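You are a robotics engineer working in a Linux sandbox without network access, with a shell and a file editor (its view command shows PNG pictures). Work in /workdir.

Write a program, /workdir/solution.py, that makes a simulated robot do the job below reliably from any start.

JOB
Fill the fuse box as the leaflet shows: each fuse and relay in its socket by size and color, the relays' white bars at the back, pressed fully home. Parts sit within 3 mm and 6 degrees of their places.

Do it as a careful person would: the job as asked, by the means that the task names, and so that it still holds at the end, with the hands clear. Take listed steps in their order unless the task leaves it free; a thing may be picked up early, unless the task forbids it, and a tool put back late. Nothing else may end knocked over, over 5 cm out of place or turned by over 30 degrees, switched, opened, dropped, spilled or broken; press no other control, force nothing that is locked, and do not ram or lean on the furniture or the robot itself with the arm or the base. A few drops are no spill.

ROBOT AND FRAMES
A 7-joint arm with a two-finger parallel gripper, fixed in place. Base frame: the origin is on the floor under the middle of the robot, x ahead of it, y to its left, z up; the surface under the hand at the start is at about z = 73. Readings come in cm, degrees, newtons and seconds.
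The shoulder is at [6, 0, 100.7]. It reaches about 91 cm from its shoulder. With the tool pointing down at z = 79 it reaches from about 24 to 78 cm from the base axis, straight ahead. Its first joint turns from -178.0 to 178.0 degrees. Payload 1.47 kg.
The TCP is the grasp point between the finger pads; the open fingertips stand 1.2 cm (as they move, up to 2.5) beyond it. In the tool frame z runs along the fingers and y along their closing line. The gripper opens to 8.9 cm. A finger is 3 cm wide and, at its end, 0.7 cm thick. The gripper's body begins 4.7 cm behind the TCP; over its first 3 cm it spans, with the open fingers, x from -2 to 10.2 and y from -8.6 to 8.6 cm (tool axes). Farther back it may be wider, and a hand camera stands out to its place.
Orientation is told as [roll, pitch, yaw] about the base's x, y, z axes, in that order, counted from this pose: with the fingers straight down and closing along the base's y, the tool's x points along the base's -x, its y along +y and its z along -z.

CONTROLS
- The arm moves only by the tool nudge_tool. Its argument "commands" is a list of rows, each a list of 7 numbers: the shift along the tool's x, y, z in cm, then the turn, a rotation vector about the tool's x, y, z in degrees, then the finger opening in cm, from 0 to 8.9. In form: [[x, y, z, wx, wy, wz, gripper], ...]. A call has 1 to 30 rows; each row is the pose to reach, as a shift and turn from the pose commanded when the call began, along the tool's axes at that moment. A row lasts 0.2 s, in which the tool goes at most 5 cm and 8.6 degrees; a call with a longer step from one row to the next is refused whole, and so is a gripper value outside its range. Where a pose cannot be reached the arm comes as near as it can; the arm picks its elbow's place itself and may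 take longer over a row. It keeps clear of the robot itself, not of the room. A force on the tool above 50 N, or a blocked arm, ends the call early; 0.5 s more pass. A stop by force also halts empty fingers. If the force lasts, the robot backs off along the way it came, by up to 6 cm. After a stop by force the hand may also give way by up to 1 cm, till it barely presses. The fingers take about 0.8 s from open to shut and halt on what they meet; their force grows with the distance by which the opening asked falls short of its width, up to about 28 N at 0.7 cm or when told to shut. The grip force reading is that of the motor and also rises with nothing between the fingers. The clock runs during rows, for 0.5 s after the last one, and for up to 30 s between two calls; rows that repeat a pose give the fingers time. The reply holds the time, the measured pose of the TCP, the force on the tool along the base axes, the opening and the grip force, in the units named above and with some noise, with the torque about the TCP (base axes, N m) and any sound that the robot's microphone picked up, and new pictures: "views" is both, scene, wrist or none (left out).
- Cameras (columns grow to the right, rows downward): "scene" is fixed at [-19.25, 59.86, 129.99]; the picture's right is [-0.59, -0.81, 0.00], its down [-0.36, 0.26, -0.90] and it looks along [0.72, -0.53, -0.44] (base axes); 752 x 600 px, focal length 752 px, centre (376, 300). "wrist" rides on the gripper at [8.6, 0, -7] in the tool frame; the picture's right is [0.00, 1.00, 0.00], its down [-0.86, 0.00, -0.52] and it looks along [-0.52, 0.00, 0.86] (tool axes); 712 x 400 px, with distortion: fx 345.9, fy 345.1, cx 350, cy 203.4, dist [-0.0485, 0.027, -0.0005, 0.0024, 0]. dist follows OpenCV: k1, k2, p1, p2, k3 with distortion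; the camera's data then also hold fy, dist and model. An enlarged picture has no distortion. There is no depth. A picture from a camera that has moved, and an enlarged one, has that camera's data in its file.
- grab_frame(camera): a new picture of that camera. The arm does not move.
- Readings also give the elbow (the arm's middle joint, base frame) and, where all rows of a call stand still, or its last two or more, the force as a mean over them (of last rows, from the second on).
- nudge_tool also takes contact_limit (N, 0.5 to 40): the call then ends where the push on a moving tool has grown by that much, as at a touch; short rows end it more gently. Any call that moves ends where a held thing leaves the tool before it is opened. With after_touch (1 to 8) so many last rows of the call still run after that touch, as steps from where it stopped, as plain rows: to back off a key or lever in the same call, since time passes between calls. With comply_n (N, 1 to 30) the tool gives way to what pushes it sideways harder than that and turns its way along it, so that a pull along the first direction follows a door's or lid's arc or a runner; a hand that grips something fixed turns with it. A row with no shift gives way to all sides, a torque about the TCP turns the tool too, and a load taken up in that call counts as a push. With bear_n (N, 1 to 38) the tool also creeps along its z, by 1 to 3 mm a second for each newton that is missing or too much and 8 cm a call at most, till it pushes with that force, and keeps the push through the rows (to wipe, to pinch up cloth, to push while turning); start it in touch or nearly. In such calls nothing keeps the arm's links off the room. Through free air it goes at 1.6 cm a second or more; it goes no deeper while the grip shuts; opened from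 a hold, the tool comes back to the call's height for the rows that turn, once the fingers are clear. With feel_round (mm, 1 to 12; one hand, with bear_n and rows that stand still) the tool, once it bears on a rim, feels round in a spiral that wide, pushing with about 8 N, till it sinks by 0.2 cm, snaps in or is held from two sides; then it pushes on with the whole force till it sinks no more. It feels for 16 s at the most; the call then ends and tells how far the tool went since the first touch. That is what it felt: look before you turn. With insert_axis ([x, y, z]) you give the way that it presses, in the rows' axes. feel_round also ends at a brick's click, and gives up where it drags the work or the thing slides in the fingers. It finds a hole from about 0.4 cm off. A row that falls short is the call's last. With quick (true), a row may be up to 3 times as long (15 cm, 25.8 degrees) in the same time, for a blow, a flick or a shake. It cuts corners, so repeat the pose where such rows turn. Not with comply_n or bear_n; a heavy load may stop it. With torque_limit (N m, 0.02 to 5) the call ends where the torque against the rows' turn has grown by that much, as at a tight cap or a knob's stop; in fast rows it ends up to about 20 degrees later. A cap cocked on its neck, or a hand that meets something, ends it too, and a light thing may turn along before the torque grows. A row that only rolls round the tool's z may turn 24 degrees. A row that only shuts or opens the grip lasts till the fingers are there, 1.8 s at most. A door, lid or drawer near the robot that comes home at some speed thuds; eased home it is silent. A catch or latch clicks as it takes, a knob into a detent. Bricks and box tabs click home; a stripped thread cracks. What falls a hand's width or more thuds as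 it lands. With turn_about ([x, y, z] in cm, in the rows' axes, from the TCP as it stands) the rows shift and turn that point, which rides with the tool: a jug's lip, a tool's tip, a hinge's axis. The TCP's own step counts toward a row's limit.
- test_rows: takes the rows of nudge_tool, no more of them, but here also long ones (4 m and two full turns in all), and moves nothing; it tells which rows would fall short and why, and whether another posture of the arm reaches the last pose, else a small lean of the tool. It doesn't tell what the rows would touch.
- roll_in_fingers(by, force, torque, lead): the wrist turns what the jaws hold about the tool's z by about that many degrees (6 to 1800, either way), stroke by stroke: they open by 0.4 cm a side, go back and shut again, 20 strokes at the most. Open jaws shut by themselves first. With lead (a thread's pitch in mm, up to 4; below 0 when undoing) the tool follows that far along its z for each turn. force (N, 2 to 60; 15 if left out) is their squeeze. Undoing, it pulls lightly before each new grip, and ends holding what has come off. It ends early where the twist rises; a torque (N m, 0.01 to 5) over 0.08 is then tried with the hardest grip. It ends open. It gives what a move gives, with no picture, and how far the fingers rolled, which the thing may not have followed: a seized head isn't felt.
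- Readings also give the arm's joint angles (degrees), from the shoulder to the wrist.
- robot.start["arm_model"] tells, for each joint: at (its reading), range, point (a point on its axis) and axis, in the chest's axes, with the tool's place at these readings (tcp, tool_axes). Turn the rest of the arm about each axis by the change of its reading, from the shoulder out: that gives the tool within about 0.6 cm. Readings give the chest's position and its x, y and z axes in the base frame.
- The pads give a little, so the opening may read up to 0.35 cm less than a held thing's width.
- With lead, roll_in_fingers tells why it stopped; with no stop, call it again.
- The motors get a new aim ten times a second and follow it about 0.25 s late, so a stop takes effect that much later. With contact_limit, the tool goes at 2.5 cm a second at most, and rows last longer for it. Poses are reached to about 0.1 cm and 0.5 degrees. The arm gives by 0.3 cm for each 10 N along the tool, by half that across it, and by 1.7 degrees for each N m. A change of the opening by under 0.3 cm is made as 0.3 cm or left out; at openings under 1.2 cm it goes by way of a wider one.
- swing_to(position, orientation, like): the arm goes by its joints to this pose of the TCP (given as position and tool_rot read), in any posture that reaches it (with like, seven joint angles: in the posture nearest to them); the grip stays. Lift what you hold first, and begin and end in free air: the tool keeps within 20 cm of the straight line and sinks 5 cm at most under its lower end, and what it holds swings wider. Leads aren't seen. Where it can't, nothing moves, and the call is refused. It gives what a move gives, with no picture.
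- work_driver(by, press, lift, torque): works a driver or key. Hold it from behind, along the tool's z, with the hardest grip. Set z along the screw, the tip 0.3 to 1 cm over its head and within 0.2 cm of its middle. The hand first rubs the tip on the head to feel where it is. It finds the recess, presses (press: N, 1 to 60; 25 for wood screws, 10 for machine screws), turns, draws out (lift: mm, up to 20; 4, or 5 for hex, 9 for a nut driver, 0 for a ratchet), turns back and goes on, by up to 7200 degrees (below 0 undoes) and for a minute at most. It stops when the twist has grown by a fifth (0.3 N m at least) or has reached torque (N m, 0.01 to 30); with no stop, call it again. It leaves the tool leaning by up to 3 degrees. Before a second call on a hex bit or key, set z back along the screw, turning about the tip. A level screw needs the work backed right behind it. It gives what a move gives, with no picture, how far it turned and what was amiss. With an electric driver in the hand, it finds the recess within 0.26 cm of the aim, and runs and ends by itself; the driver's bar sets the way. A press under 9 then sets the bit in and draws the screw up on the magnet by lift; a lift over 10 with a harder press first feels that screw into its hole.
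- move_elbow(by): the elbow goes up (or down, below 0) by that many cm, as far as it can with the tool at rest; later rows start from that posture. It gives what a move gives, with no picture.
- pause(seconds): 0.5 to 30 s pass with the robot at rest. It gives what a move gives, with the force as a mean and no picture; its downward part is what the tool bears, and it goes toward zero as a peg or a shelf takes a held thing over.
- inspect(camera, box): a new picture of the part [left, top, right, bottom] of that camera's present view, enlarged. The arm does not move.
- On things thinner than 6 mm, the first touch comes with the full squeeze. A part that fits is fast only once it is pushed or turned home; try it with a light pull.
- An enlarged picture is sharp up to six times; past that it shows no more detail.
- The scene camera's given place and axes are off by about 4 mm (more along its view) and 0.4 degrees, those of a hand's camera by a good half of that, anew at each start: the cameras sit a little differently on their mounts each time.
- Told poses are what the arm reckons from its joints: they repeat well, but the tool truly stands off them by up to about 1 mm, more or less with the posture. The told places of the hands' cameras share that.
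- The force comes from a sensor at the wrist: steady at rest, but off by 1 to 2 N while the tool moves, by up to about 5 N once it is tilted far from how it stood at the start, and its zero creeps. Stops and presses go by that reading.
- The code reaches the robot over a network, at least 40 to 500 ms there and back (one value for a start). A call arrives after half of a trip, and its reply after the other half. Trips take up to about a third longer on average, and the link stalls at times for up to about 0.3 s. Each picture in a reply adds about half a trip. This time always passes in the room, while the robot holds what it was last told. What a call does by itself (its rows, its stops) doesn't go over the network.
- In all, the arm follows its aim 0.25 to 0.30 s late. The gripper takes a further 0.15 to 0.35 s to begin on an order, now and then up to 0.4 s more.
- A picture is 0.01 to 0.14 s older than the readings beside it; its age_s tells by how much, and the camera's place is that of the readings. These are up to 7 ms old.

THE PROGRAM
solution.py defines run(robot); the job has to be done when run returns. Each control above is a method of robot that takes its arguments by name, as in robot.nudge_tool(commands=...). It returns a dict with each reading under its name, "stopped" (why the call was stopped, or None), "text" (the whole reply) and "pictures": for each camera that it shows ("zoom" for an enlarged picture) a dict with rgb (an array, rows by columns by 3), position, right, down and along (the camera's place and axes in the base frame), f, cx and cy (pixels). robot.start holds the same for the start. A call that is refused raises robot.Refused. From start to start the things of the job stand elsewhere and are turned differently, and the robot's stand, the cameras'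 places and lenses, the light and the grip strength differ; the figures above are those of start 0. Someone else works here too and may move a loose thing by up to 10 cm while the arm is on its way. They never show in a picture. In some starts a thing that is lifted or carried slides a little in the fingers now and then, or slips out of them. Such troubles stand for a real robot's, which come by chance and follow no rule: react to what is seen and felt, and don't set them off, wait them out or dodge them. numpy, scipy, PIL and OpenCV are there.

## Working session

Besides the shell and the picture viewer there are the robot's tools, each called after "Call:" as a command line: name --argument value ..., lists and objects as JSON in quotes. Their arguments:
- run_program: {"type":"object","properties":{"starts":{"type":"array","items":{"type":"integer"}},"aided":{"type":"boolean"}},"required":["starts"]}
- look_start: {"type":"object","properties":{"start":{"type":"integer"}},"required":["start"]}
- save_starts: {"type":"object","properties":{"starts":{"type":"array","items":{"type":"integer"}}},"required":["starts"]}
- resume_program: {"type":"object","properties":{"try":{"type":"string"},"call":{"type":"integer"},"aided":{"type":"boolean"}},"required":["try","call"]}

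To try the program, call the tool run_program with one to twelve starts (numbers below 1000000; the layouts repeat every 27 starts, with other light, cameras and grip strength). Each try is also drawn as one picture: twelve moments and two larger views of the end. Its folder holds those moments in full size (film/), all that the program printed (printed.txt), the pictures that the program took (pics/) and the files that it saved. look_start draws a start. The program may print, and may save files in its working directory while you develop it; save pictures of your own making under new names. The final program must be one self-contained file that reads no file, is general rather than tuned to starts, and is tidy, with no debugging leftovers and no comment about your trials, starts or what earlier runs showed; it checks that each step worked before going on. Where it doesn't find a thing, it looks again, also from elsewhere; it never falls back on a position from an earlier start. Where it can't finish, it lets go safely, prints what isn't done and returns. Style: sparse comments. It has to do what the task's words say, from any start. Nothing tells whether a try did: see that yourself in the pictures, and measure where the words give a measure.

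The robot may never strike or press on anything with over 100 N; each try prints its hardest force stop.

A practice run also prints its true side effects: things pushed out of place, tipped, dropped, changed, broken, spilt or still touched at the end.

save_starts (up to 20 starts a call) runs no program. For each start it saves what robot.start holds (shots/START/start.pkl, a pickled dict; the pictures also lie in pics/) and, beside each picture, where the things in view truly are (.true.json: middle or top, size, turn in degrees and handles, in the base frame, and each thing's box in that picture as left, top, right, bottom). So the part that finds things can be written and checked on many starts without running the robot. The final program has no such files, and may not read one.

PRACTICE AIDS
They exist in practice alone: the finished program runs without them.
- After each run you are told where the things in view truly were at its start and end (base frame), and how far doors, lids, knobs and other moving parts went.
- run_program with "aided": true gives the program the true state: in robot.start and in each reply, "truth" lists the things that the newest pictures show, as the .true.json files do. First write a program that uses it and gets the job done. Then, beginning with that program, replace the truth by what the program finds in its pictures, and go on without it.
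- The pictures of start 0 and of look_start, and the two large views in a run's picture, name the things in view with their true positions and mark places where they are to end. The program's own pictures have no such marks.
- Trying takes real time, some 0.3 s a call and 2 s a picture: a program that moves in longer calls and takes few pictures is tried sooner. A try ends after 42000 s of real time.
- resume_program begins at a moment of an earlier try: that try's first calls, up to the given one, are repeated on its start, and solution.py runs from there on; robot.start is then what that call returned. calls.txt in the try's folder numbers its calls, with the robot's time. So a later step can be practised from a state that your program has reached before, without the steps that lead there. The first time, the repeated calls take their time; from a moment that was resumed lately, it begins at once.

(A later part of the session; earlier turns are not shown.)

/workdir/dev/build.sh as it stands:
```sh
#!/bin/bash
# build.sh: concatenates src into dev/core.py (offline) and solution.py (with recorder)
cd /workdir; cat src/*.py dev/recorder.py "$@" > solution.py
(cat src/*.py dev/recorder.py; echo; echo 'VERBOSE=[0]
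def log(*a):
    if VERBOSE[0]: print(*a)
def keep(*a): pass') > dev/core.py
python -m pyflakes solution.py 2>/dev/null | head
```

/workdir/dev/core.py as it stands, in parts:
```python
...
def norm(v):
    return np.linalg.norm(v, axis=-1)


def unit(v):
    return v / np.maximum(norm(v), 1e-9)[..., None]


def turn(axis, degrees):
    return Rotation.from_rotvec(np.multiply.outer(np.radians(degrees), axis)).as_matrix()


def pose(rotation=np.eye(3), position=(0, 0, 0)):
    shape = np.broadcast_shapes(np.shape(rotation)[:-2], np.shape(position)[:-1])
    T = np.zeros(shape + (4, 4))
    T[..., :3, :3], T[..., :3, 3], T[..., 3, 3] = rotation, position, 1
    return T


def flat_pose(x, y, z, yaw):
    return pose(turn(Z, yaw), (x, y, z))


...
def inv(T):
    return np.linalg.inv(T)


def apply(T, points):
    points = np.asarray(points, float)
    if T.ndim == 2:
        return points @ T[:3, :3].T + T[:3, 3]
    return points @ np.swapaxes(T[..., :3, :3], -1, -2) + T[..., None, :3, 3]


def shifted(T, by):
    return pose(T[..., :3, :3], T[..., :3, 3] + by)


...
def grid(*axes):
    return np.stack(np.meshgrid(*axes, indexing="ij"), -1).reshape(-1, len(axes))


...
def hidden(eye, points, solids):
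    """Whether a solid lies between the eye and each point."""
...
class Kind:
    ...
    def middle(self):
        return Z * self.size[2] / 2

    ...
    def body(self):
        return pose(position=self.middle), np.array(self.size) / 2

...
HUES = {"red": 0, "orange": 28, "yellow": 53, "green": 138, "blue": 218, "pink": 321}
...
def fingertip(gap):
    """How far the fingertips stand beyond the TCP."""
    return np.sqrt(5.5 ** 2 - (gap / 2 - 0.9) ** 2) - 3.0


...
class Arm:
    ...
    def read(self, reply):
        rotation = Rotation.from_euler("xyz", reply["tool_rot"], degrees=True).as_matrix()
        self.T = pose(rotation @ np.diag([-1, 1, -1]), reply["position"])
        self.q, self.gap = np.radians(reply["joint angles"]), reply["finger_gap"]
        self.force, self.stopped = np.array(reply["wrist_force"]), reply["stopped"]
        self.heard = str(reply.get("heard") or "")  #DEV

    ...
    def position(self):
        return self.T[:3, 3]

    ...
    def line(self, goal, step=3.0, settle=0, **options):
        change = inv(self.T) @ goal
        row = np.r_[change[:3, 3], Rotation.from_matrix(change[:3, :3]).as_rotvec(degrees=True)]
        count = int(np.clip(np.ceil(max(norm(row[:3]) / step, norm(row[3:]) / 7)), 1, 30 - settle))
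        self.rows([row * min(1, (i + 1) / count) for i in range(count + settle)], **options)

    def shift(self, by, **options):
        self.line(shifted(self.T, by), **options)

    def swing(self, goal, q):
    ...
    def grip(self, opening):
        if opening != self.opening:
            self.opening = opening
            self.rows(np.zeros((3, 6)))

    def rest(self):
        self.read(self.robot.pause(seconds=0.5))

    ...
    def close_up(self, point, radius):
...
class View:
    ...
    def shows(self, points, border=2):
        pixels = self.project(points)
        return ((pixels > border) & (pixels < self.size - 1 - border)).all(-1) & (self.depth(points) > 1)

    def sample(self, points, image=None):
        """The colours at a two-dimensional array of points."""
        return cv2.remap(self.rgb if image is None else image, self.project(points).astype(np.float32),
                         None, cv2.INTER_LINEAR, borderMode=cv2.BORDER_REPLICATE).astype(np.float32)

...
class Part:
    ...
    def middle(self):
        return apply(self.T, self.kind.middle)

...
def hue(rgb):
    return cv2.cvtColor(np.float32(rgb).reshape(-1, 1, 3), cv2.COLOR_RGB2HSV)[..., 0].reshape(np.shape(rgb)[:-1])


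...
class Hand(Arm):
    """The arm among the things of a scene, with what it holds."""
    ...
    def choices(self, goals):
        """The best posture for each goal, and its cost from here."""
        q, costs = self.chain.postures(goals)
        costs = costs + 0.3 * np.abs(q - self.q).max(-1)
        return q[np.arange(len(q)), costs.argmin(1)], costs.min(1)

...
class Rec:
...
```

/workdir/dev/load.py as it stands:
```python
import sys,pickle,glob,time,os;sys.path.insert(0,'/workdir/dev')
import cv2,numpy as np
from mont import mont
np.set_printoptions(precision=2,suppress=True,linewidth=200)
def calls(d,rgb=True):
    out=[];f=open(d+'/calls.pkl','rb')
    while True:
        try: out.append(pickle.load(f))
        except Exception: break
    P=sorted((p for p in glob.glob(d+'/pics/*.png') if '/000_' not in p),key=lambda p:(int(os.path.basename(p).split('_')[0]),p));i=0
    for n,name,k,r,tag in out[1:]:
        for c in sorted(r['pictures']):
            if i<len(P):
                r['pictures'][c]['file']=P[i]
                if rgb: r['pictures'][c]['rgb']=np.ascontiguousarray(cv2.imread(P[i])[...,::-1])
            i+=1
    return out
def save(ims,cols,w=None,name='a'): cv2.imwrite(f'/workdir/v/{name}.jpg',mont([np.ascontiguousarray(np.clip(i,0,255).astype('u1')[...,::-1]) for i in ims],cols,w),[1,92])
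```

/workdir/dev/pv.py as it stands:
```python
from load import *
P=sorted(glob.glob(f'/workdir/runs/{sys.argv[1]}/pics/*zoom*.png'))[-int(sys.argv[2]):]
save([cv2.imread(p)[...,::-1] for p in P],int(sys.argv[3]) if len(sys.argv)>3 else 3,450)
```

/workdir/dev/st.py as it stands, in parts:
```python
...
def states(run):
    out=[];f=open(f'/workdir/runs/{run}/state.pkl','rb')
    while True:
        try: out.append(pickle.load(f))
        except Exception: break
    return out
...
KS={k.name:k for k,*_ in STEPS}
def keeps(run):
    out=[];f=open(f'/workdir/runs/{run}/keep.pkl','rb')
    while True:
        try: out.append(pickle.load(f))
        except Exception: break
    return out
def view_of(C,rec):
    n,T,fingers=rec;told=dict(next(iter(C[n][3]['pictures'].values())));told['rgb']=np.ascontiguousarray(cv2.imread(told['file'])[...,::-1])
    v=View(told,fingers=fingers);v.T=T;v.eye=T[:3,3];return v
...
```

View /workdir/v/a.jpg

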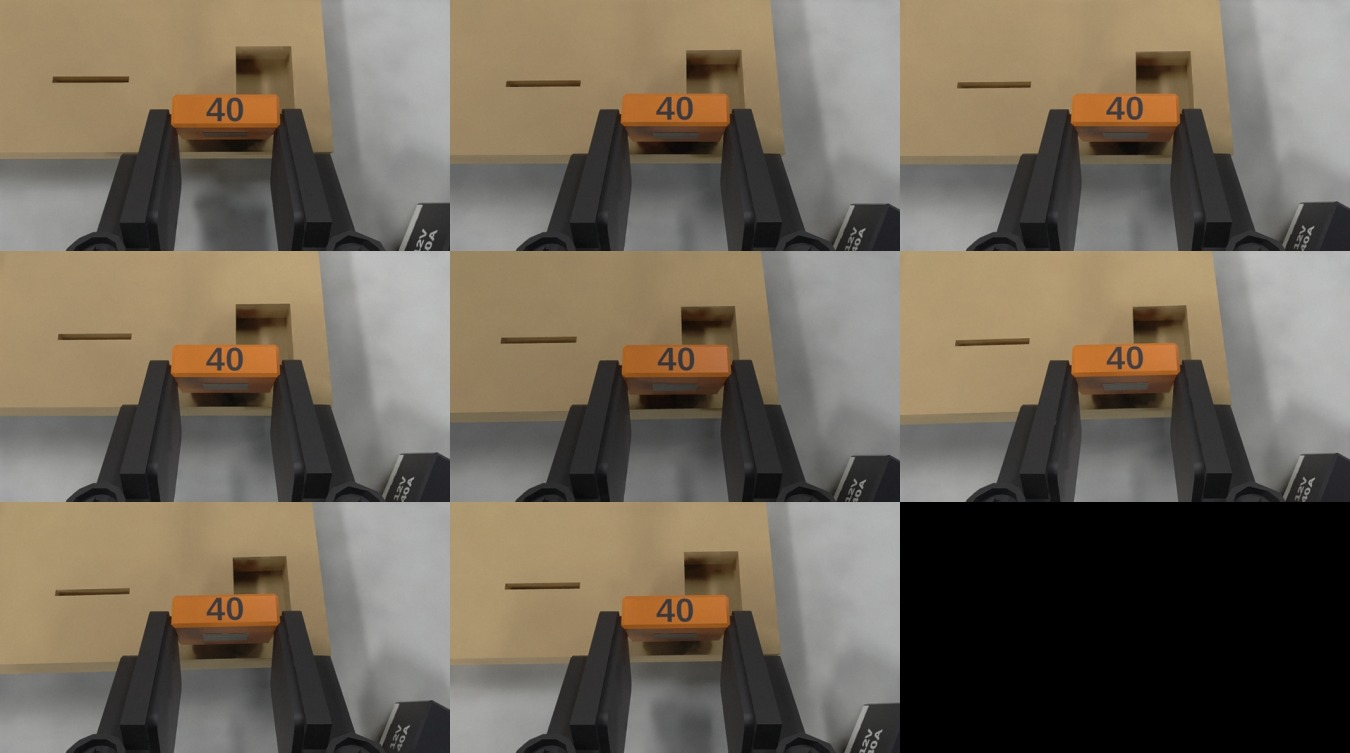

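```bash
cd /workdir && cat > dev/stuck1.py <<'E'


def run(robot):
    robot = Rec(robot)
    hand = Hand(robot); hand.opening = 0
    T0 = hand.T; foot = np.array([50.6, -34.5, 74.85])
    def tell(w, pic=True):
        if pic: hand.close_up(apply(hand.T @ inv(T0), foot), 4)
        tr = [(x['centre'], x['tilt']) for x in robot.last.get('truth') or [] if x['name'] == 'orange maxi fuse']
        print(w, (hand.position - T0[:3, 3]).round(2), hand.force, robot.last.get('torque'), hand.gap, hand.stopped, tr)
    hand.line(shifted(T0, 1.8 * Z), step=0.4); tell('lift')
    for j in range(8):
        for i in range(2):
            for a in (14, -14):
                R = turn(X, a)
                hand.line(shifted(pose(R, foot - R @ foot) @ T0, 1.8 * Z))
                if j == 0: tell(f'rock {a}', False)
        hand.line(shifted(T0, 1.8 * Z)); hand.rest(); tell('after')
        if hand.force[2] > -0.6: break
    hand.line(shifted(T0, 0.1 * Z), step=0.3, contact_limit=8); tell('down')
E
dev/build.sh dev/stuck1.py
```

```text
(no output)
```

Call:
resume_program --try "017_start24" --call 236 --aided true

```text
start 24: the program ran to its end; ended at 420 s after 33 calls; force stops 0; side effects: none; picture: runs/019_start24/film.png
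truly, at the start (base frame, cm): black large relay middle [45.7, -41.9, 74.4], turned -124.0 degrees; grey large relay middle [74.1, -47.1, 74.4], turned -92.0 degrees; grey large relay middle [63.5, 28.5, 75.5], turned 180.0 degrees; black large relay middle [78.7, 25.6, 74.4], turned -144.0 degrees; blue small relay middle [70.8, -20.2, 73.8], turned -110.0 degrees; black small relay middle [46.8, 20.9, 73.8], turned -166.0 degrees; blue small relay middle [74.8, -36.0, 73.8], turned 15.0 degrees; black small relay middle [77.0, 33.3, 73.8], turned 146.0 degrees; pink cartridge fuse middle [80.8, -29.0, 73.6], turned 76.0 degrees; green cartridge fuse middle [69.1, 34.3, 75.3], turned 90.0 degrees; red cartridge fuse middle [49.1, 37.7, 73.6], turned -167.0 degrees; pink cartridge fuse middle [63.5, 34.3, 75.3], turned 90.0 degrees; yellow cartridge fuse middle [57.9, 19.8, 75.3], turned -90.0 degrees; green cartridge fuse middle [65.5, 15.8, 73.6], turned -54.0 degrees; orange maxi fuse middle [50.6, -34.7, 75.4], turned 86.0 degrees; yellow maxi fuse middle [58.6, -21.9, 75.3], turned -94.0 degrees
truly, at the end (base frame, cm): black large relay middle [45.7, -41.9, 74.4], turned -124.0 degrees; grey large relay middle [74.1, -47.1, 74.4], turned -92.0 degrees; grey large relay middle [63.5, 28.5, 75.5], turned 180.0 degrees; black large relay middle [78.7, 25.6, 74.4], turned -144.0 degrees; blue small relay middle [70.8, -20.2, 73.8], turned -110.0 degrees; black small relay middle [46.8, 20.9, 73.8], turned -166.0 degrees; blue small relay middle [74.8, -36.0, 73.8], turned 15.0 degrees; black small relay middle [77.0, 33.3, 73.8], turned 146.0 degrees; pink cartridge fuse middle [80.8, -29.0, 73.6], turned 76.0 degrees; green cartridge fuse middle [69.1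, 34.3, 75.3], turned 90.0 degrees; red cartridge fuse middle [49.1, 37.7, 73.6], turned -167.0 degrees; pink cartridge fuse middle [63.5, 34.3, 75.3], turned 90.0 degrees; yellow cartridge fuse middle [57.9, 19.8, 75.3], turned -90.0 degrees; green cartridge fuse middle [65.5, 15.8, 73.6], turned -54.0 degrees; orange maxi fuse middle [51.6, -34.6, 75.5], turned 86.0 degrees; yellow maxi fuse middle [59.6, -21.9, 75.3], turned -93.0 degrees
lift [0.01 0.06 1.69] [-0.4  0.4 -3.7] None 2.88 None [([50.5, -34.6, 77.1], 4)]
rock 14 [-0.05 -0.61  1.79] [-2.3 -0.4 -2.5] [-0.42, 0.08, -0.14] 2.92 None [([50.5, -35.0, 77.2], 12)]
rock -14 [0.06 0.47 1.89] [-1.2 -2.9  1. ] [0.48, -0.12, -0.04] 3.04 None [([50.6, -34.4, 77.5], 6)]
rock 14 [-0.02 -0.38  1.67] [-1.2  0.1 -1.9] [-0.44, -0.1, -0.08] 2.92 None [([50.5, -34.7, 77.0], 11)]
rock -14 [0.02 0.47 1.78] [ 0.5 -1.1  0.2] [0.44, -0.2, -0.08] 2.99 None [([50.6, -34.4, 77.4], 5)]
after [0.02 0.   1.73] [-2.  -1.  -2.1] None 2.92 None [([50.5, -34.6, 77.1], 7)]
after [0.03 0.03 1.73] [-0.4  0.7 -2.1] None 2.92 None [([50.6, -34.6, 77.1], 7)]
after [-0.07 -0.19  1.89] [-1.4 -0.5 -2.4] None 2.92 None [([50.7, -34.8, 77.1], 7)]
after [0.06 0.03 1.83] [-0.9 -0.2  0. ] None 0.0 None [([51.6, -34.6, 75.5], 5)]
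down [-0.01  0.03  0.05] [-0.7  0.   0.2] None 0.0 None [([51.6, -34.6, 75.5], 5)]
```

```bash
cd /workdir && cat > dev/stuck1.py <<'E'


def run(robot):
    robot = Rec(robot)
    hand = Hand(robot); hand.opening = 0
    P = flat_pose(50.6, -34.55, 74.8, 86)
    def tell(w, pic=True):
        if pic: hand.close_up(P[:3, 3], 4)
        tr = [(x['centre'], x['tilt']) for x in robot.last.get('truth') or [] if x['name'] == 'orange maxi fuse']
        print(w, hand.position.round(2), hand.force, tq, hand.gap, hand.stopped, tr)
    hand.grip(4.1); hand.shift(6 * Z)
    T0 = P @ pose(turn(Z, -90) @ turn(Y, 180), (0, -1.0, fingertip(2.9) + 0.12))
    (q,), _ = hand.choices(shifted(T0, 6 * Z)[None])
    print(hand.swing(shifted(T0, 6 * Z), q))
    hand.line(T0, step=0.5, settle=1, contact_limit=6); hand.grip(0); tq = robot.last.get('torque'); tell('grip')
    pivot = apply(P, (0, -2.5, 0))
    for a in range(4, 41, 4):
        R = turn(P[:3, 0], a)
        hand.line(pose(R, pivot - R @ pivot) @ T0); tq = robot.last.get('torque'); tell(f'lever {a}')
    hand.shift(2 * Z, step=.5); tell('lift')
E
dev/build.sh dev/stuck1.py
```

```text
(no output)
```

Call:
resume_program --try "017_start24" --call 236 --aided true

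```text
start 24: the program ran to its end; ended at 404 s after 29 calls; force stops 0; side effects: w maxi is still touched; picture: runs/020_start24/film.png
truly, at the start (base frame, cm): black large relay middle [45.7, -41.9, 74.4], turned -124.0 degrees; grey large relay middle [74.1, -47.1, 74.4], turned -92.0 degrees; grey large relay middle [63.5, 28.5, 75.5], turned 180.0 degrees; black large relay middle [78.7, 25.6, 74.4], turned -144.0 degrees; blue small relay middle [70.8, -20.2, 73.8], turned -110.0 degrees; black small relay middle [46.8, 20.9, 73.8], turned -166.0 degrees; blue small relay middle [74.8, -36.0, 73.8], turned 15.0 degrees; black small relay middle [77.0, 33.3, 73.8], turned 146.0 degrees; pink cartridge fuse middle [80.8, -29.0, 73.6], turned 76.0 degrees; green cartridge fuse middle [69.1, 34.3, 75.3], turned 90.0 degrees; red cartridge fuse middle [49.1, 37.7, 73.6], turned -167.0 degrees; pink cartridge fuse middle [63.5, 34.3, 75.3], turned 90.0 degrees; yellow cartridge fuse middle [57.9, 19.8, 75.3], turned -90.0 degrees; green cartridge fuse middle [65.5, 15.8, 73.6], turned -54.0 degrees; orange maxi fuse middle [50.6, -34.7, 75.4], turned 86.0 degrees; yellow maxi fuse middle [58.6, -21.9, 75.3], turned -94.0 degrees
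truly, at the end (base frame, cm): black large relay middle [45.7, -41.9, 74.4], turned -124.0 degrees; grey large relay middle [74.1, -47.1, 74.4], turned -92.0 degrees; grey large relay middle [63.5, 28.5, 75.5], turned 180.0 degrees; black large relay middle [78.7, 25.6, 74.4], turned -144.0 degrees; blue small relay middle [70.8, -20.2, 73.8], turned -110.0 degrees; black small relay middle [46.8, 20.9, 73.8], turned -166.0 degrees; blue small relay middle [74.8, -36.0, 73.8], turned 15.0 degrees; black small relay middle [77.0, 33.3, 73.8], turned 146.0 degrees; pink cartridge fuse middle [80.8, -29.0, 73.6], turned 76.0 degrees; green cartridge fuse middle [69.1, 34.3, 75.3], turned 90.0 degrees; red cartridge fuse middle [49.1, 37.7, 73.6], turned -167.0 degrees; pink cartridge fuse middle [63.5, 34.3, 75.3], turned 90.0 degrees; yellow cartridge fuse middle [57.9, 19.8, 75.3], turned -90.0 degrees; green cartridge fuse middle [65.5, 15.8, 73.6], turned -54.0 degrees; orange maxi fuse middle [50.6, -34.3, 77.6], turned 87.0 degrees; yellow maxi fuse middle [58.4, -21.6, 76.1], turned -93.0 degrees
True
grip [ 51.59 -34.67  77.41] [-0.3  0.8  0.4] [-0.02, -0.05, -0.02] 2.92 None [([50.6, -34.7, 75.4], 0)]
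lever 4 [ 51.72 -34.63  77.47] [-2.5 -1.3  0. ] [-0.11, -0.32, 0.01] 2.92 None [([50.6, -34.6, 75.5], 1)]
lever 8 [ 52.12 -34.71  77.93] [-1.4 -2.4  3. ] [0.28, -0.77, -0.01] 2.88 None [([50.9, -34.7, 76.0], 3)]
lever 12 [ 52.2  -34.65  77.66] [-0.6 -3.1  3.5] [0.44, -0.87, -0.14] 2.92 None [([50.8, -34.6, 75.6], 1)]
lever 16 [ 52.42 -34.68  77.71] [ 0.4 -3.7  3.7] [0.31, -0.91, -0.24] 2.92 None [([50.7, -34.6, 75.6], 1)]
lever 20 [ 52.58 -34.68  77.75] [-0.6 -2.5  4.3] [0.42, -0.95, -0.28] 2.92 None [([50.8, -34.6, 75.7], 1)]
lever 24 [ 52.81 -34.7   77.8 ] [ 0.1 -3.4  4.8] [0.43, -1.05, -0.25] 2.88 None [([50.8, -34.6, 75.7], 1)]
lever 28 [ 52.97 -34.71  77.72] [-0.3 -2.9  3.3] [0.41, -0.88, -0.22] 2.88 None [([50.8, -34.6, 75.7], 1)]
lever 32 [ 53.13 -34.73  77.69] [-0.3 -2.8  2.4] [0.3, -0.73, -0.23] 2.88 None [([50.8, -34.6, 75.7], 1)]
lever 36 [ 53.36 -34.83  77.74] [-1.9 -3.5  3.1] [0.27, -0.73, -0.03] 2.88 None [([50.9, -34.7, 75.8], 2)]
lever 40 [ 53.36 -34.7   77.67] [-1.9 -2.9  2.8] [0.26, -0.69, -0.09] 2.88 None [([50.9, -34.6, 75.7], 1)]
lift [ 53.13 -34.38  79.49] [ 0.   0.2 -3. ] [0.26, -0.69, -0.09] 2.88 None [([50.6, -34.3, 77.6], 4)]
```

```bash
cd /workdir/dev && python pv.py 020_start24 12 4
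```

```text
(no output)
```

View /workdir/v/a.jpg

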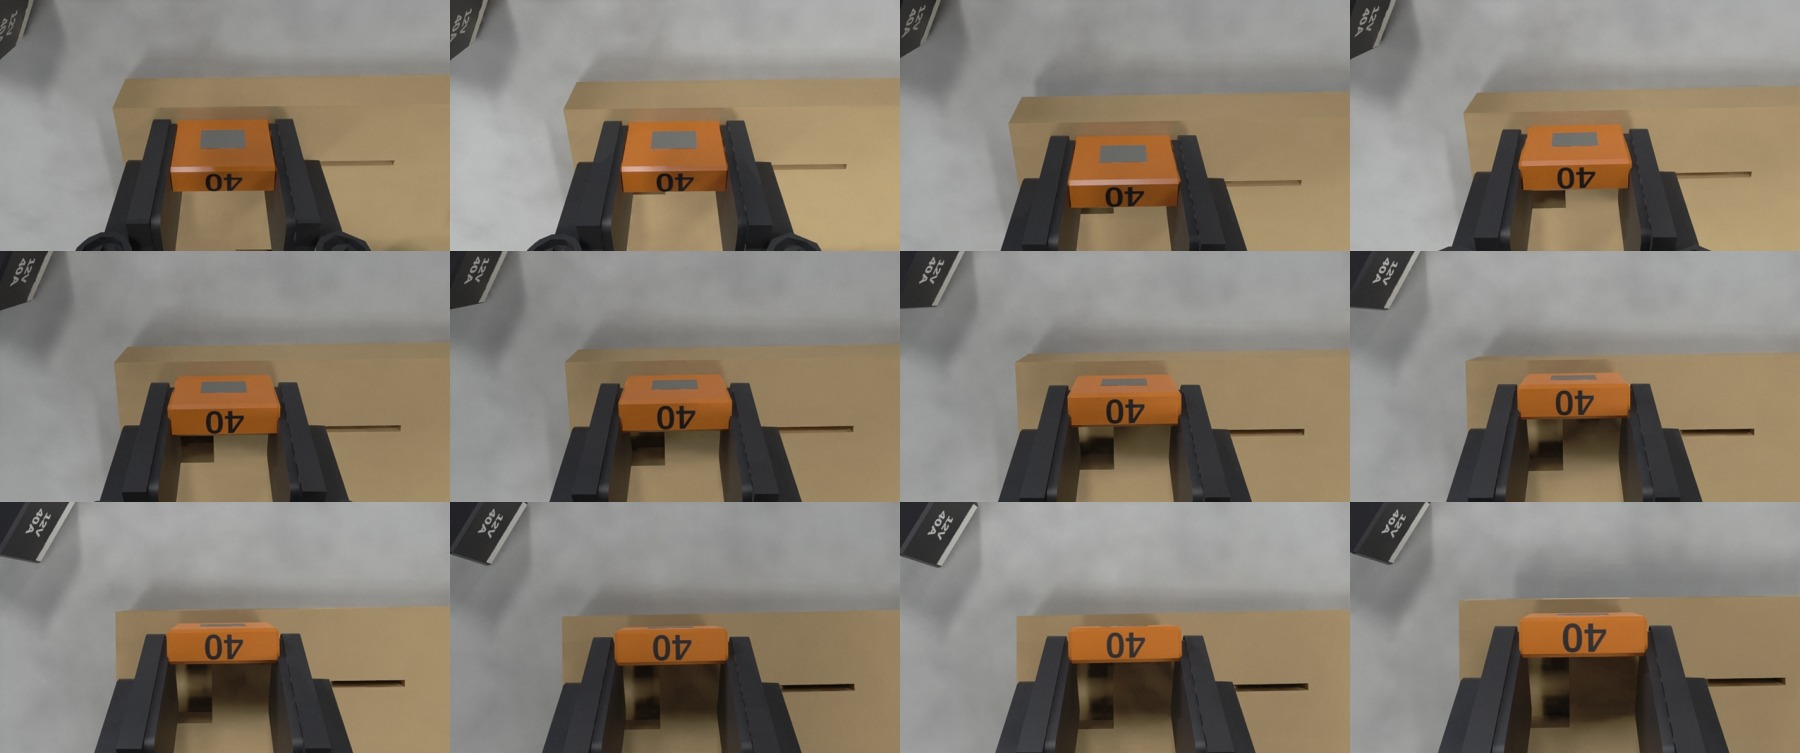

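```bash
cd /workdir && python - <<'E'
s=open('dev/stuck1.py').read()
s=s.replace("(0, -1.0, fingertip(2.9) + 0.12)","(0, -0.3, fingertip(2.9) + 0.15)").replace("apply(P, (0, -2.5, 0))","apply(P, (2.15, 0, 0))").replace("turn(P[:3, 0], a)","turn(P[:3, 1], a)").replace("range(4, 41, 4)","range(4, 45, 4)")
open('dev/stuck1.py','w').write(s)
E
dev/build.sh dev/stuck1.py
```

```text
(no output)
```

Call:
resume_program --try "017_start24" --call 236 --aided true

```text
start 24: the program ran to its end; ended at 405 s after 31 calls; force stops 0; side effects: w maxi is still touched; picture: runs/021_start24/film.png
truly, at the start (base frame, cm): black large relay middle [45.7, -41.9, 74.4], turned -124.0 degrees; grey large relay middle [74.1, -47.1, 74.4], turned -92.0 degrees; grey large relay middle [63.5, 28.5, 75.5], turned 180.0 degrees; black large relay middle [78.7, 25.6, 74.4], turned -144.0 degrees; blue small relay middle [70.8, -20.2, 73.8], turned -110.0 degrees; black small relay middle [46.8, 20.9, 73.8], turned -166.0 degrees; blue small relay middle [74.8, -36.0, 73.8], turned 15.0 degrees; black small relay middle [77.0, 33.3, 73.8], turned 146.0 degrees; pink cartridge fuse middle [80.8, -29.0, 73.6], turned 76.0 degrees; green cartridge fuse middle [69.1, 34.3, 75.3], turned 90.0 degrees; red cartridge fuse middle [49.1, 37.7, 73.6], turned -167.0 degrees; pink cartridge fuse middle [63.5, 34.3, 75.3], turned 90.0 degrees; yellow cartridge fuse middle [57.9, 19.8, 75.3], turned -90.0 degrees; green cartridge fuse middle [65.5, 15.8, 73.6], turned -54.0 degrees; orange maxi fuse middle [50.6, -34.7, 75.4], turned 86.0 degrees; yellow maxi fuse middle [58.6, -21.9, 75.3], turned -94.0 degrees
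truly, at the end (base frame, cm): black large relay middle [45.7, -41.9, 74.4], turned -124.0 degrees; grey large relay middle [74.1, -47.1, 74.4], turned -92.0 degrees; grey large relay middle [63.5, 28.5, 75.5], turned 180.0 degrees; black large relay middle [78.7, 25.6, 74.4], turned -144.0 degrees; blue small relay middle [70.8, -20.2, 73.8], turned -110.0 degrees; black small relay middle [46.8, 20.9, 73.8], turned -166.0 degrees; blue small relay middle [74.8, -36.0, 73.8], turned 15.0 degrees; black small relay middle [77.0, 33.3, 73.8], turned 146.0 degrees; pink cartridge fuse middle [80.8, -29.0, 73.6], turned 76.0 degrees; green cartridge fuse middle [69.1, 34.3, 75.3], turned 90.0 degrees; red cartridge fuse middle [49.1, 37.7, 73.6], turned -167.0 degrees; pink cartridge fuse middle [63.5, 34.3, 75.3], turned 90.0 degrees; yellow cartridge fuse middle [57.9, 19.8, 75.3], turned -90.0 degrees; green cartridge fuse middle [65.5, 15.8, 73.6], turned -54.0 degrees; orange maxi fuse middle [50.8, -33.9, 77.8], turned 87.0 degrees; yellow maxi fuse middle [58.6, -21.5, 75.9], turned -93.0 degrees
True
grip [ 50.88 -34.59  77.39] [ 0.2 -0.2  0.1] [-0.01, -0.07, 0.0] 2.92 None [([50.6, -34.6, 75.4], 0)]
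lever 4 [ 50.88 -34.38  77.59] [-0.1 -1.1 -0.6] [0.21, -0.05, -0.17] 2.88 None [([50.6, -34.6, 75.6], 3)]
lever 8 [ 51.03 -34.18  77.97] [-1.1 -1.6  3.3] [0.97, -0.1, 0.07] 2.92 None [([50.7, -34.5, 75.9], 6)]
lever 12 [ 50.95 -33.98  77.76] [ 0.  -2.3  3.6] [0.92, -0.13, 0.1] 3.04 None [([50.6, -34.5, 75.6], 7)]
lever 16 [ 50.91 -33.77  77.86] [-0.1 -2.2  3.2] [0.83, -0.22, -0.05] 3.08 None [([50.6, -34.4, 75.7], 10)]
lever 20 [ 50.89 -33.53  77.92] [ 1.4 -2.4  2.4] [0.71, -0.18, -0.22] 3.13 None [([50.5, -34.3, 75.7], 12)]
lever 24 [ 50.92 -33.35  78.02] [-1.1 -2.4  2.5] [0.71, -0.24, -0.22] 3.15 None [([50.6, -34.3, 75.8], 14)]
lever 28 [ 51.16 -32.8   78.14] [0.3 0.9 1.7] [0.78, -0.16, -0.09] 3.2 None [([50.8, -33.9, 75.8], 16)]
lever 32 [ 50.95 -32.98  78.14] [-0.5  1.9  1.4] [0.77, -0.07, 0.13] 3.24 None [([50.6, -34.3, 75.8], 17)]
lever 36 [ 50.98 -32.8   78.19] [-0.5 -0.4  1.6] [0.67, -0.11, 0.05] 3.29 None [([50.6, -34.3, 75.9], 19)]
lever 40 [ 51.03 -32.43  78.18] [-1.8 -3.3  1.6] [0.53, -0.07, 0.02] 3.29 None [([50.7, -34.1, 75.9], 21)]
lever 44 [ 51.21 -32.09  78.36] [-0.8 -1.9  5.8] [1.3, -0.02, 0.07] 3.29 None [([50.9, -33.9, 76.1], 22)]
lift [ 51.18 -31.91  80.07] [-0.3  0.8 -3. ] [1.3, -0.02, 0.07] 3.2 None [([50.8, -33.9, 77.8], 27)]
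```

```bash
cd /workdir && cat > dev/stuck1.py <<'E'


def run(robot):
    robot = Rec(robot)
    hand = Hand(robot); hand.opening = 0
    P = flat_pose(50.6, -34.55, 74.8, 86)
    def tell(w, pic=True):
        tq = robot.last.get('torque')
        if pic: hand.close_up(P[:3, 3], 4)
        tr = [(x['centre'], x['tilt']) for x in robot.last.get('truth') or [] if x['name'] in ('orange maxi fuse', 'yellow maxi fuse')]
        print(w, hand.position.round(1), hand.force, tq, hand.gap, hand.stopped, tr)
    hand.grip(4.1); hand.shift(6 * Z)
    T0 = P @ pose(turn(Z, -90) @ turn(Y, 180), (0, -0.3, fingertip(2.9) + 0.15))
    (q,), _ = hand.choices(shifted(T0, 6 * Z)[None])
    hand.swing(shifted(T0, 6 * Z), q)
    hand.line(T0, step=0.5, settle=1, contact_limit=6); hand.grip(0)
    pivot = apply(P, (2.15, 0, 0))
    def at(a, up=0):
        R = turn(P[:3, 1], a)
        return shifted(pose(R, pivot - R @ pivot) @ T0, up * Z)
    for i in range(6):
        hand.line(at(15)); hand.line(at(30)); hand.line(at(40)); tell('lever')
        hand.grip(4.5); hand.line(at(15, 0.1)); tell('open'); hand.grip(0); tell('shut')
    hand.shift(2 * Z, step=.5); tell('lift')
E
dev/build.sh dev/stuck1.py; cd dev; python pv.py 021_start24 8 4
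```

```text
(no output)
```

View /workdir/v/a.jpg

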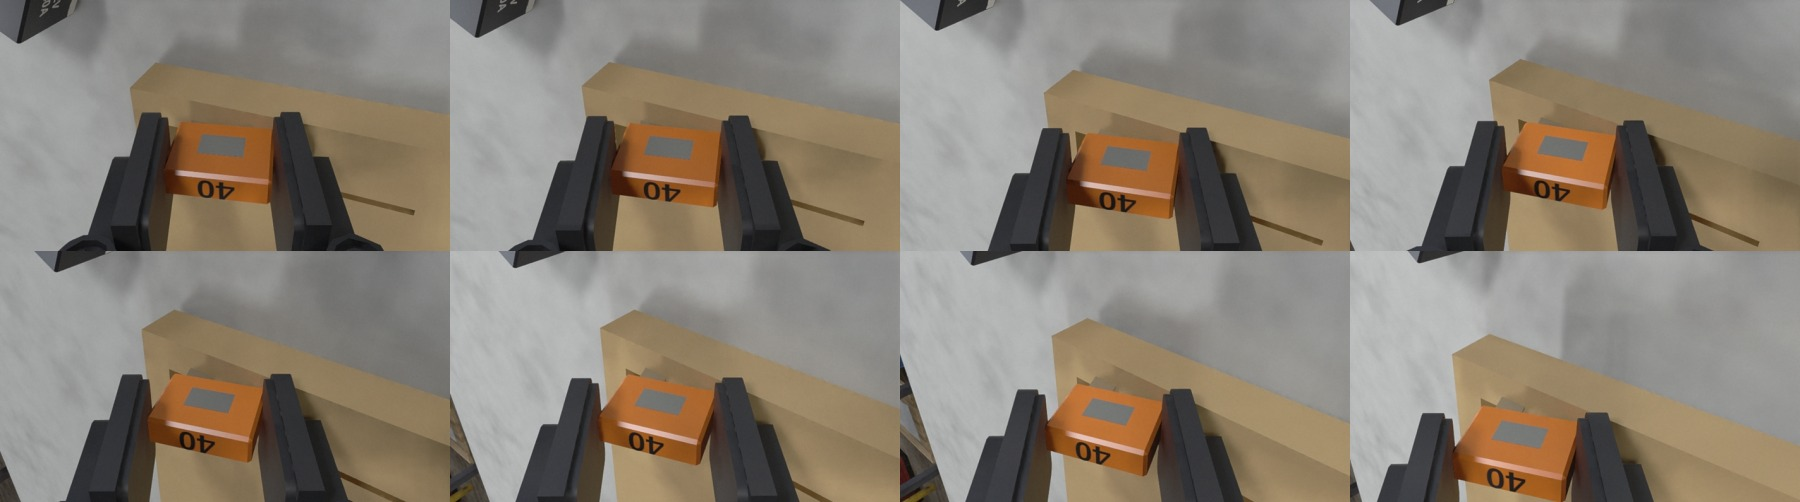

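Call:
resume_program --try "017_start24" --call 236 --aided true

```text
start 24: the program ran to its end; ended at 460 s after 62 calls; force stops 5, the hardest at 125 N; side effects: w maxi is still touched; picture: runs/022_start24/film.png
truly, at the start (base frame, cm): black large relay middle [45.7, -41.9, 74.4], turned -124.0 degrees; grey large relay middle [74.1, -47.1, 74.4], turned -92.0 degrees; grey large relay middle [63.5, 28.5, 75.5], turned 180.0 degrees; black large relay middle [78.7, 25.6, 74.4], turned -144.0 degrees; blue small relay middle [70.8, -20.2, 73.8], turned -110.0 degrees; black small relay middle [46.8, 20.9, 73.8], turned -166.0 degrees; blue small relay middle [74.8, -36.0, 73.8], turned 15.0 degrees; black small relay middle [77.0, 33.3, 73.8], turned 146.0 degrees; pink cartridge fuse middle [80.8, -29.0, 73.6], turned 76.0 degrees; green cartridge fuse middle [69.1, 34.3, 75.3], turned 90.0 degrees; red cartridge fuse middle [49.1, 37.7, 73.6], turned -167.0 degrees; pink cartridge fuse middle [63.5, 34.3, 75.3], turned 90.0 degrees; yellow cartridge fuse middle [57.9, 19.8, 75.3], turned -90.0 degrees; green cartridge fuse middle [65.5, 15.8, 73.6], turned -54.0 degrees; orange maxi fuse middle [50.6, -34.7, 75.4], turned 86.0 degrees; yellow maxi fuse middle [58.6, -21.9, 75.3], turned -94.0 degrees
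truly, at the end (base frame, cm): black large relay middle [45.7, -41.9, 74.4], turned -124.0 degrees; grey large relay middle [74.1, -47.1, 74.4], turned -92.0 degrees; grey large relay middle [63.5, 28.5, 75.5], turned 180.0 degrees; black large relay middle [78.7, 25.6, 74.4], turned -144.0 degrees; blue small relay middle [70.8, -20.2, 73.8], turned -110.0 degrees; black small relay middle [46.8, 20.9, 73.8], turned -166.0 degrees; blue small relay middle [74.8, -36.0, 73.8], turned 15.0 degrees; black small relay middle [77.0, 33.3, 73.8], turned 146.0 degrees; pink cartridge fuse middle [80.8, -29.0, 73.6], turned 76.0 degrees; green cartridge fuse middle [69.1, 34.3, 75.3], turned 90.0 degrees; red cartridge fuse middle [49.1, 37.7, 73.6], turned -167.0 degrees; pink cartridge fuse middle [63.5, 34.3, 75.3], turned 90.0 degrees; yellow cartridge fuse middle [57.9, 19.8, 75.3], turned -90.0 degrees; green cartridge fuse middle [65.5, 15.8, 73.6], turned -54.0 degrees; orange maxi fuse middle [50.9, -36.1, 75.3], turned 90.0 degrees; yellow maxi fuse middle [58.1, -22.9, 75.3], turned -90.0 degrees
 6.9 29.2] [-0.36, 0.19, 0.03] 2.0 None [([50.7, -35.5, 75.4], 1), ([58.3, -22.5, 75.3], 0)]
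lever [ 51.2 -33.6  79. ] [-0.1  0.7  1.5] [0.01, -0.04, 0.02] 0.0 stopped in row 2: the held thing left the tool; the commanded pose is now the measured one [([50.8, -36.4, 75.3], 0), ([57.9, -23.1, 75.3], 0)]
open [ 51.  -34.   78.5] [-2.8  0.9  7.7] [-0.27, 0.02, -0.06] 4.55 None [([50.8, -36.4, 75.3], 0), ([57.9, -23.1, 75.3], 0)]
shut [ 51.2 -34.3  79.4] [-0.1  0.7  1.5] [0.01, -0.02, 0.01] 0.0 stopped in row 3: the held thing left the tool; the commanded pose is now the measured one [([50.8, -36.3, 75.3], 0), ([58.0, -23.1, 75.3], 0)]
lever [ 50.8 -31.5  77.2] [-1.2  0.6  3.8] [0.24, -0.06, 0.07] 0.0 stopped in row 2: the force on the tool passed its limit at 125 N (the readings are from after the stop); the commanded pose is now the measured one [([50.8, -36.3, 75.3], 1), ([58.0, -23.0, 75.3], 0)]
open [ 50.7 -34.   78.1] [-7.5 -5.7 16.7] [-0.39, -0.02, -0.12] 4.92 None [([50.8, -36.2, 75.3], 1), ([58.0, -23.0, 75.3], 0)]
shut [ 50.8 -34.2  79.1] [-12.6  -1.4  34.6] [-0.4, 0.23, 0.05] 0.32 None [([50.8, -36.2, 75.3], 0), ([58.0, -23.0, 75.3], 0)]
lever [ 51.  -32.8  78.5] [ 0.5 -9.5 22.4] [-0.56, -0.05, 0.0] 0.0 None [([50.8, -36.2, 75.3], 1), ([58.0, -23.0, 75.3], 0)]
open [ 50.9 -33.9  78.2] [-3.  -8.5 23.6] [-0.59, 0.0, -0.01] 4.97 None [([50.9, -36.2, 75.3], 0), ([58.0, -23.0, 75.3], 0)]
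shut [ 50.9 -34.4  79.2] [-7.2 -8.8 37.4] [-0.67, 0.16, 0.07] 0.6 None [([50.9, -36.2, 75.3], 0), ([58.1, -23.0, 75.3], 0)]
lever [ 51.  -32.8  78.5] [ 2.3 -9.7 22.3] [-0.58, -0.09, 0.12] 0.0 None [([50.9, -36.2, 75.3], 1), ([58.0, -23.0, 75.3], 0)]
open [ 50.9 -34.1  78.1] [-0.9 -9.  21.8] [-0.52, -0.05, -0.01] 5.04 None [([50.9, -36.2, 75.3], 0), ([58.0, -23.0, 75.3], 0)]
shut [ 50.9 -34.4  79.1] [-6.9 -6.1 40.4] [-0.6, 0.11, 0.08] 0.64 None [([50.9, -36.2, 75.3], 0), ([58.1, -23.0, 75.3], 0)]
lever [ 51.1 -32.7  78.4] [ 2.3 -8.4 20.2] [-0.47, -0.02, -0.01] 0.0 None [([50.9, -36.2, 75.3], 1), ([58.1, -23.0, 75.3], 0)]
open [ 51.  -34.1  78.1] [ 0.2 -8.4 21.3] [-0.54, -0.01, 0.03] 4.92 None [([50.9, -36.2, 75.3], 0), ([58.1, -23.0, 75.3], 0)]
shut [ 51.  -34.3  79.2] [-5.5 -5.  39.6] [-0.6, 0.17, 0.08] 0.55 None [([50.9, -36.1, 75.3], 0), ([58.1, -22.9, 75.3], 0)]
lift [ 50.9 -33.5  79.2] [0.  0.5 0. ] [-0.05, -0.02, -0.01] 0.0 stopped in row 5: the held thing left the tool; the commanded pose is now the measured one [([50.9, -36.1, 75.3], 0), ([58.1, -22.9, 75.3], 0)]
```

```bash
cd /workdir; head -5 runs/022_start24/printed.txt | cut -c1-260
```

```text
lever [ 51.3 -32.3  78.6] [-2.   6.1 11.8] [-0.07, 0.17, 0.02] 0.53 None [([50.7, -35.3, 75.5], 8), ([58.3, -22.5, 75.3], 0)]
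open [ 51.  -34.8  78.4] [ 0.4 -4.5 13.1] [-0.33, 0.05, 0.05] 4.81 None [([50.7, -35.4, 75.5], 7), ([58.2, -22.5, 75.3], 0)]
shut [ 51.  -34.3  79.1] [-5.8  6.9 29.2] [-0.36, 0.19, 0.03] 2.0 None [([50.7, -35.5, 75.4], 1), ([58.3, -22.5, 75.3], 0)]
lever [ 51.2 -33.6  79. ] [-0.1  0.7  1.5] [0.01, -0.04, 0.02] 0.0 stopped in row 2: the held thing left the tool; the commanded pose is now the measured one [([50.8, -36.4, 75.3], 0), ([57.9, -23.1, 75.3], 0)]
open [ 51.  -34.   78.5] [-2.8  0.9  7.7] [-0.27, 0.02, -0.06] 4.55 None [([50.8, -36.4, 75.3], 0), ([57.9, -23.1, 75.3], 0)]
```

```bash
cd /workdir/dev && cat > t32.py <<'E'
from st import *
import glob,os
# force change between hover before and after a pick
al=[]
for d in sorted(glob.glob('/workdir/runs/01[4-7]_start*')):
    C=calls(d,False);out=[]
    for i,(n,name,k,r,_) in enumerate(C[:-1]):
        if name=='nudge_tool' and len(k['commands'])==3 and not np.any(k['commands']) and len(k)==1 and r.get('finger_gap',0)>0.5:
            r2=C[i+1][3];j=i
            while C[j][1]!='pause': j-=1
            if C[i+1][1]=='nudge_tool' and C[i+1][2]['commands'][0][6]==0: al.append(r2['wrist_force'][2]-C[j][3]['wrist_force'][2])
print(len(al),np.sort(al)[:8],np.sort(al)[-5:],np.std(al))
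E
python t32.py; cat > t34.py <<'E'
from st import *
import glob,os
def faces(views, part, white):
    out=[]
    for view, axis, side in itertools.product(views, np.eye(3), (-1, 1)):
        local = grid(*[[side] if a else np.linspace(-0.75, 0.75, 5) for a in axis])
        points = apply(part.T, part.kind.middle + part.kind.body[1] * local[(np.abs(local) == 0.75).any(1)])
        points = points[view.shows(points) & ~hidden(view.eye, points, view.fingers)]
        normal = part.T[:3, :3] @ axis * side
        if len(points) > 5 and unit(view.eye - part.middle) @ normal > 0.25:
            out.append((np.median(view.sample(points[None])[0], 0), normal[2], unit(view.eye - part.middle) @ normal))
    return out
rows=[]
for d in sorted(glob.glob('/workdir/runs/017_start*')):
    run=os.path.basename(d);C=calls(d,False);white=states(run)[0][5]
    for what,recs,kn,T,share,length,col,extra in keeps(run):
        if what!='seen' or share<0.7: continue
        part=Part(KS[kn],T);tr=[x for r in recs for x in C[r[0]][3].get('truth') or [] if np.linalg.norm(x['centre']-part.middle)<1]
        true=tr[0]['name'].split()[0] if tr else col
        views=[view_of(C,r) for r in recs]
        rows.append((run,kn,true,col,part.middle[2]>77,white,faces(views,part,white),recs[0][0]))
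pickle.dump(rows,open('/workdir/dev/col.pkl','wb'))
for run,kn,true,col,onbox,white,F,n in rows:
    if onbox or true!=col:
        sh=np.array([f[0] for f in F]);s=np.average(sh/white,0,[np.exp(5*f[1]) for f in F])
        print(run[4:],kn[:5],true,col,np.round(s*white),'ptp %.2f hue %.0f min %.2f'%(np.ptp(s),hue(s),(sh/white).mean(1).min()),white.round())
E
python t34.py | sort -k3,3 -k2,2
```

```text
671 [-4.7 -1.4 -1.1 -0.9 -0.9 -0.9 -0.8 -0.8] [0.5 0.5 0.6 0.6 0.7] 0.31375275393024465
start11 maxi  orange orange [194. 138. 108.] ptp 0.56 hue 22 min 0.53 [149. 145. 145.]
start17 maxi  orange orange [251. 200. 162.] ptp 0.34 hue 29 min 0.54 [199. 185. 176.]
start7 maxi  orange orange [181. 109.  53.] ptp 0.85 hue 27 min 0.50 [147. 142. 138.]
start8 maxi  orange orange [229. 167. 132.] ptp 0.49 hue 24 min 0.50 [173. 162. 159.]
start11 maxi  yellow yellow [197. 180. 123.] ptp 0.48 hue 49 min 0.50 [149. 145. 145.]
start17 maxi  yellow yellow [243. 223. 152.] ptp 0.36 hue 58 min 0.59 [199. 185. 176.]
start25 maxi  yellow yellow [183. 210. 165.] ptp 0.39 hue 52 min 0.56 [151. 182. 202.]
start7 maxi  yellow yellow [186. 172. 112.] ptp 0.45 hue 53 min 0.58 [147. 142. 138.]
start8 maxi  yellow yellow [223. 203. 135.] ptp 0.44 hue 55 min 0.52 [173. 162. 159.]
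start17 large black black [162. 153. 150.] ptp 0.04 hue 221 min 0.18 [199. 185. 176.]
start24 large black black [52. 52. 56.] ptp 0.04 hue 222 min 0.13 [167. 162. 160.]
start25 large black black [52. 65. 79.] ptp 0.04 hue 223 min 0.16 [151. 182. 202.]
start7 large black black [49. 48. 49.] ptp 0.03 hue 223 min 0.15 [147. 142. 138.]
start8 large black black [118. 113. 114.] ptp 0.04 hue 216 min 0.12 [173. 162. 159.]
start11 small black black [114. 112. 115.] ptp 0.03 hue 226 min 0.14 [149. 145. 145.]
start17 small black black [171. 161. 158.] ptp 0.04 hue 220 min 0.16 [199. 185. 176.]
start24 small black black [126. 127. 130.] ptp 0.06 hue 209 min 0.16 [167. 162. 160.]
start25 small black black [114. 141. 162.] ptp 0.04 hue 216 min 0.16 [151. 182. 202.]
start7 small black black [113. 112. 113.] ptp 0.05 hue 212 min 0.14 [147. 142. 138.]
start8 small black black [138. 134. 135.] ptp 0.05 hue 211 min 0.14 [173. 162. 159.]
start11 small blue blue [ 49.  97. 166.] ptp 0.82 hue 215 min 0.50 [149. 145. 145.]
start17 small blue blue [161. 183. 224.] ptp 0.47 hue 216 min 0.48 [199. 185. 176.]
start25 small blue blue [ 58. 124. 227.] ptp 0.73 hue 216 min 0.48 [151. 182. 202.]
start7 small blue blue [ 51.  98. 163.] ptp 0.84 hue 216 min 0.49 [147. 142. 138.]
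start8 small blue blue [131. 159. 211.] ptp 0.57 hue 217 min 0.45 [173. 162. 159.]
start11 large grey grey [136. 138. 143.] ptp 0.08 hue 215 min 0.66 [149. 145. 145.]
start17 large grey grey [188. 180. 178.] ptp 0.07 hue 213 min 0.63 [199. 185. 176.]
start24 large grey grey [157. 161. 167.] ptp 0.10 hue 208 min 0.72 [167. 162. 160.]
start25 large grey grey [149. 186. 215.] ptp 0.08 hue 213 min 0.71 [151. 182. 202.]
start7 large grey grey [135. 136. 138.] ptp 0.08 hue 213 min 0.65 [147. 142. 138.]
start8 large grey grey [160. 158. 161.] ptp 0.09 hue 208 min 0.59 [173. 162. 159.]
start11 cartr pink pink [183. 122. 155.] ptp 0.40 hue 324 min 0.67 [149. 145. 145.]
start17 cartr pink None [245. 194. 209.] ptp 0.18 hue 314 min 0.75 [199. 185. 176.]
start25 cartr pink pink [180. 172. 220.] ptp 0.24 hue 325 min 0.63 [151. 182. 202.]
start7 cartr pink pink [176. 118. 147.] ptp 0.37 hue 321 min 0.69 [147. 142. 138.]
start8 cartr pink None [226. 185. 203.] ptp 0.17 hue 310 min 0.71 [173. 162. 159.]
start11 cartr red red [174. 112. 114.] ptp 0.40 hue 358 min 0.34 [149. 145. 145.]
start17 cartr red red [239. 167. 162.] ptp 0.30 hue 356 min 0.39 [199. 185. 176.]
start24 cartr red red [179.  75.  75.] ptp 0.61 hue 360 min 0.41 [167. 162. 160.]
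start25 cartr red red [185. 156. 178.] ptp 0.36 hue 357 min 0.36 [151. 182. 202.]
start7 cartr red red [177. 109. 108.] ptp 0.43 hue 358 min 0.34 [147. 142. 138.]
start8 cartr red red [207. 133. 133.] ptp 0.38 hue 357 min 0.34 [173. 162. 159.]
start11 cartr yellow yellow [179. 161.  66.] ptp 0.75 hue 52 min 0.59 [149. 145. 145.]
start17 cartr yellow yellow [240. 216. 126.] ptp 0.49 hue 55 min 0.53 [199. 185. 176.]
start24 cartr yellow yellow [195. 174.  35.] ptp 0.95 hue 54 min 0.56 [167. 162. 160.]
start25 cartr yellow yellow [182. 201.  93.] ptp 0.75 hue 52 min 0.59 [151. 182. 202.]
start7 cartr yellow yellow [176. 157.  58.] ptp 0.78 hue 53 min 0.55 [147. 142. 138.]
start8 cartr yellow yellow [204. 176.  40.] ptp 0.93 hue 54 min 0.55 [173. 162. 159.]
```

```bash
cd /workdir/dev && cat > t35.py <<'E'
from st import *
import collections
rows=pickle.load(open('col.pkl','rb'))
for name,wf in (('old',lambda rgb,s,nz: np.exp(5*nz)),('dark',lambda rgb,s,nz: np.exp(3*nz-rgb.min()/30)),('dark2',lambda rgb,s,nz: np.exp(4*nz-rgb.mean()/25)),('chroma',lambda rgb,s,nz: np.exp(2*nz)*(np.ptp(s)+0.1)**2*(1 if rgb.max()<250 else .05))):
    st=collections.defaultdict(list)
    for run,kn,true,col,onbox,white,F,n in rows:
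        sh=np.array([f[0] for f in F]);s=np.average(sh/white,0,[wf(f[0],f[0]/white,f[1]) for f in F])
        st[true].append((np.ptp(s),(hue(s)-HUES.get(true,0)+180)%360-180,(sh/white).mean(1).min()))
    print(name)
    for k,v in sorted(st.items()): v=np.array(v);print('  %-7s'%k,len(v),v.min(0),v.max(0))
E
python t35.py
```

```text
old
  black   38 [   0.02 -151.47    0.12] [   0.06 -122.2     0.3 ]
  blue    24 [ 0.47 -3.05  0.45] [0.85 0.25 0.68]
  green   18 [ 0.31 -4.51  0.39] [0.59 2.41 0.51]
  grey    18 [   0.06 -153.62    0.57] [   0.1  -144.58    0.83]
  orange  16 [ 0.34 -6.33  0.5 ] [0.89 0.87 0.64]
  pink    17 [  0.17 -11.08   0.63] [0.4  4.45 0.85]
  red     12 [ 0.3  -4.1   0.34] [0.74 0.1  0.49]
  yellow  29 [ 0.36 -3.86  0.31] [1.09 4.88 0.77]
dark
  black   38 [   0.   -157.      0.12] [ 0.05 48.65  0.3 ]
  blue    24 [ 0.61 -3.34  0.45] [0.84 0.32 0.68]
  green   18 [ 0.35 -8.28  0.39] [0.58 1.11 0.51]
  grey    18 [   0.03 -153.98    0.57] [   0.09 -144.1     0.83]
  orange  16 [ 0.59 -2.89  0.5 ] [0.88 0.91 0.64]
  pink    17 [ 0.29 -0.45  0.63] [0.4  7.61 0.85]
  red     12 [ 0.53 -1.3   0.34] [0.73 0.77 0.49]
  yellow  29 [ 0.61 -2.18  0.31] [1.08 1.52 0.77]
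dark2
  black   38 [   0.01 -153.56    0.12] [   0.05 -112.15    0.3 ]
  blue    24 [ 0.6  -3.18  0.45] [0.85 0.35 0.68]
  green   18 [ 0.35 -8.51  0.39] [0.58 1.08 0.51]
  grey    18 [   0.05 -153.34    0.57] [   0.1  -144.38    0.83]
  orange  16 [ 0.57 -4.41  0.5 ] [0.88 0.93 0.64]
  pink    17 [ 0.27 -0.69  0.63] [0.4  5.1  0.85]
  red     12 [ 0.5  -1.54  0.34] [0.74 0.82 0.49]
  yellow  29 [ 0.52 -2.85  0.31] [1.03 1.34 0.77]
chroma
  black   38 [   0.   -150.66    0.12] [ 0.06 74.23  0.3 ]
  blue    24 [ 0.62 -3.3   0.45] [0.84 0.38 0.68]
  green   18 [ 0.33 -7.09  0.39] [0.57 1.19 0.51]
  grey    18 [   0.04 -153.75    0.57] [   0.1  -144.16    0.83]
  orange  16 [ 0.55 -4.57  0.5 ] [0.88 0.83 0.64]
  pink    17 [ 0.29 -0.8   0.63] [0.4  5.48 0.85]
  red     12 [ 0.45 -1.86  0.34] [0.72 0.49 0.49]
  yellow  29 [ 0.51 -2.74  0.31] [1.08 1.43 0.77]
```

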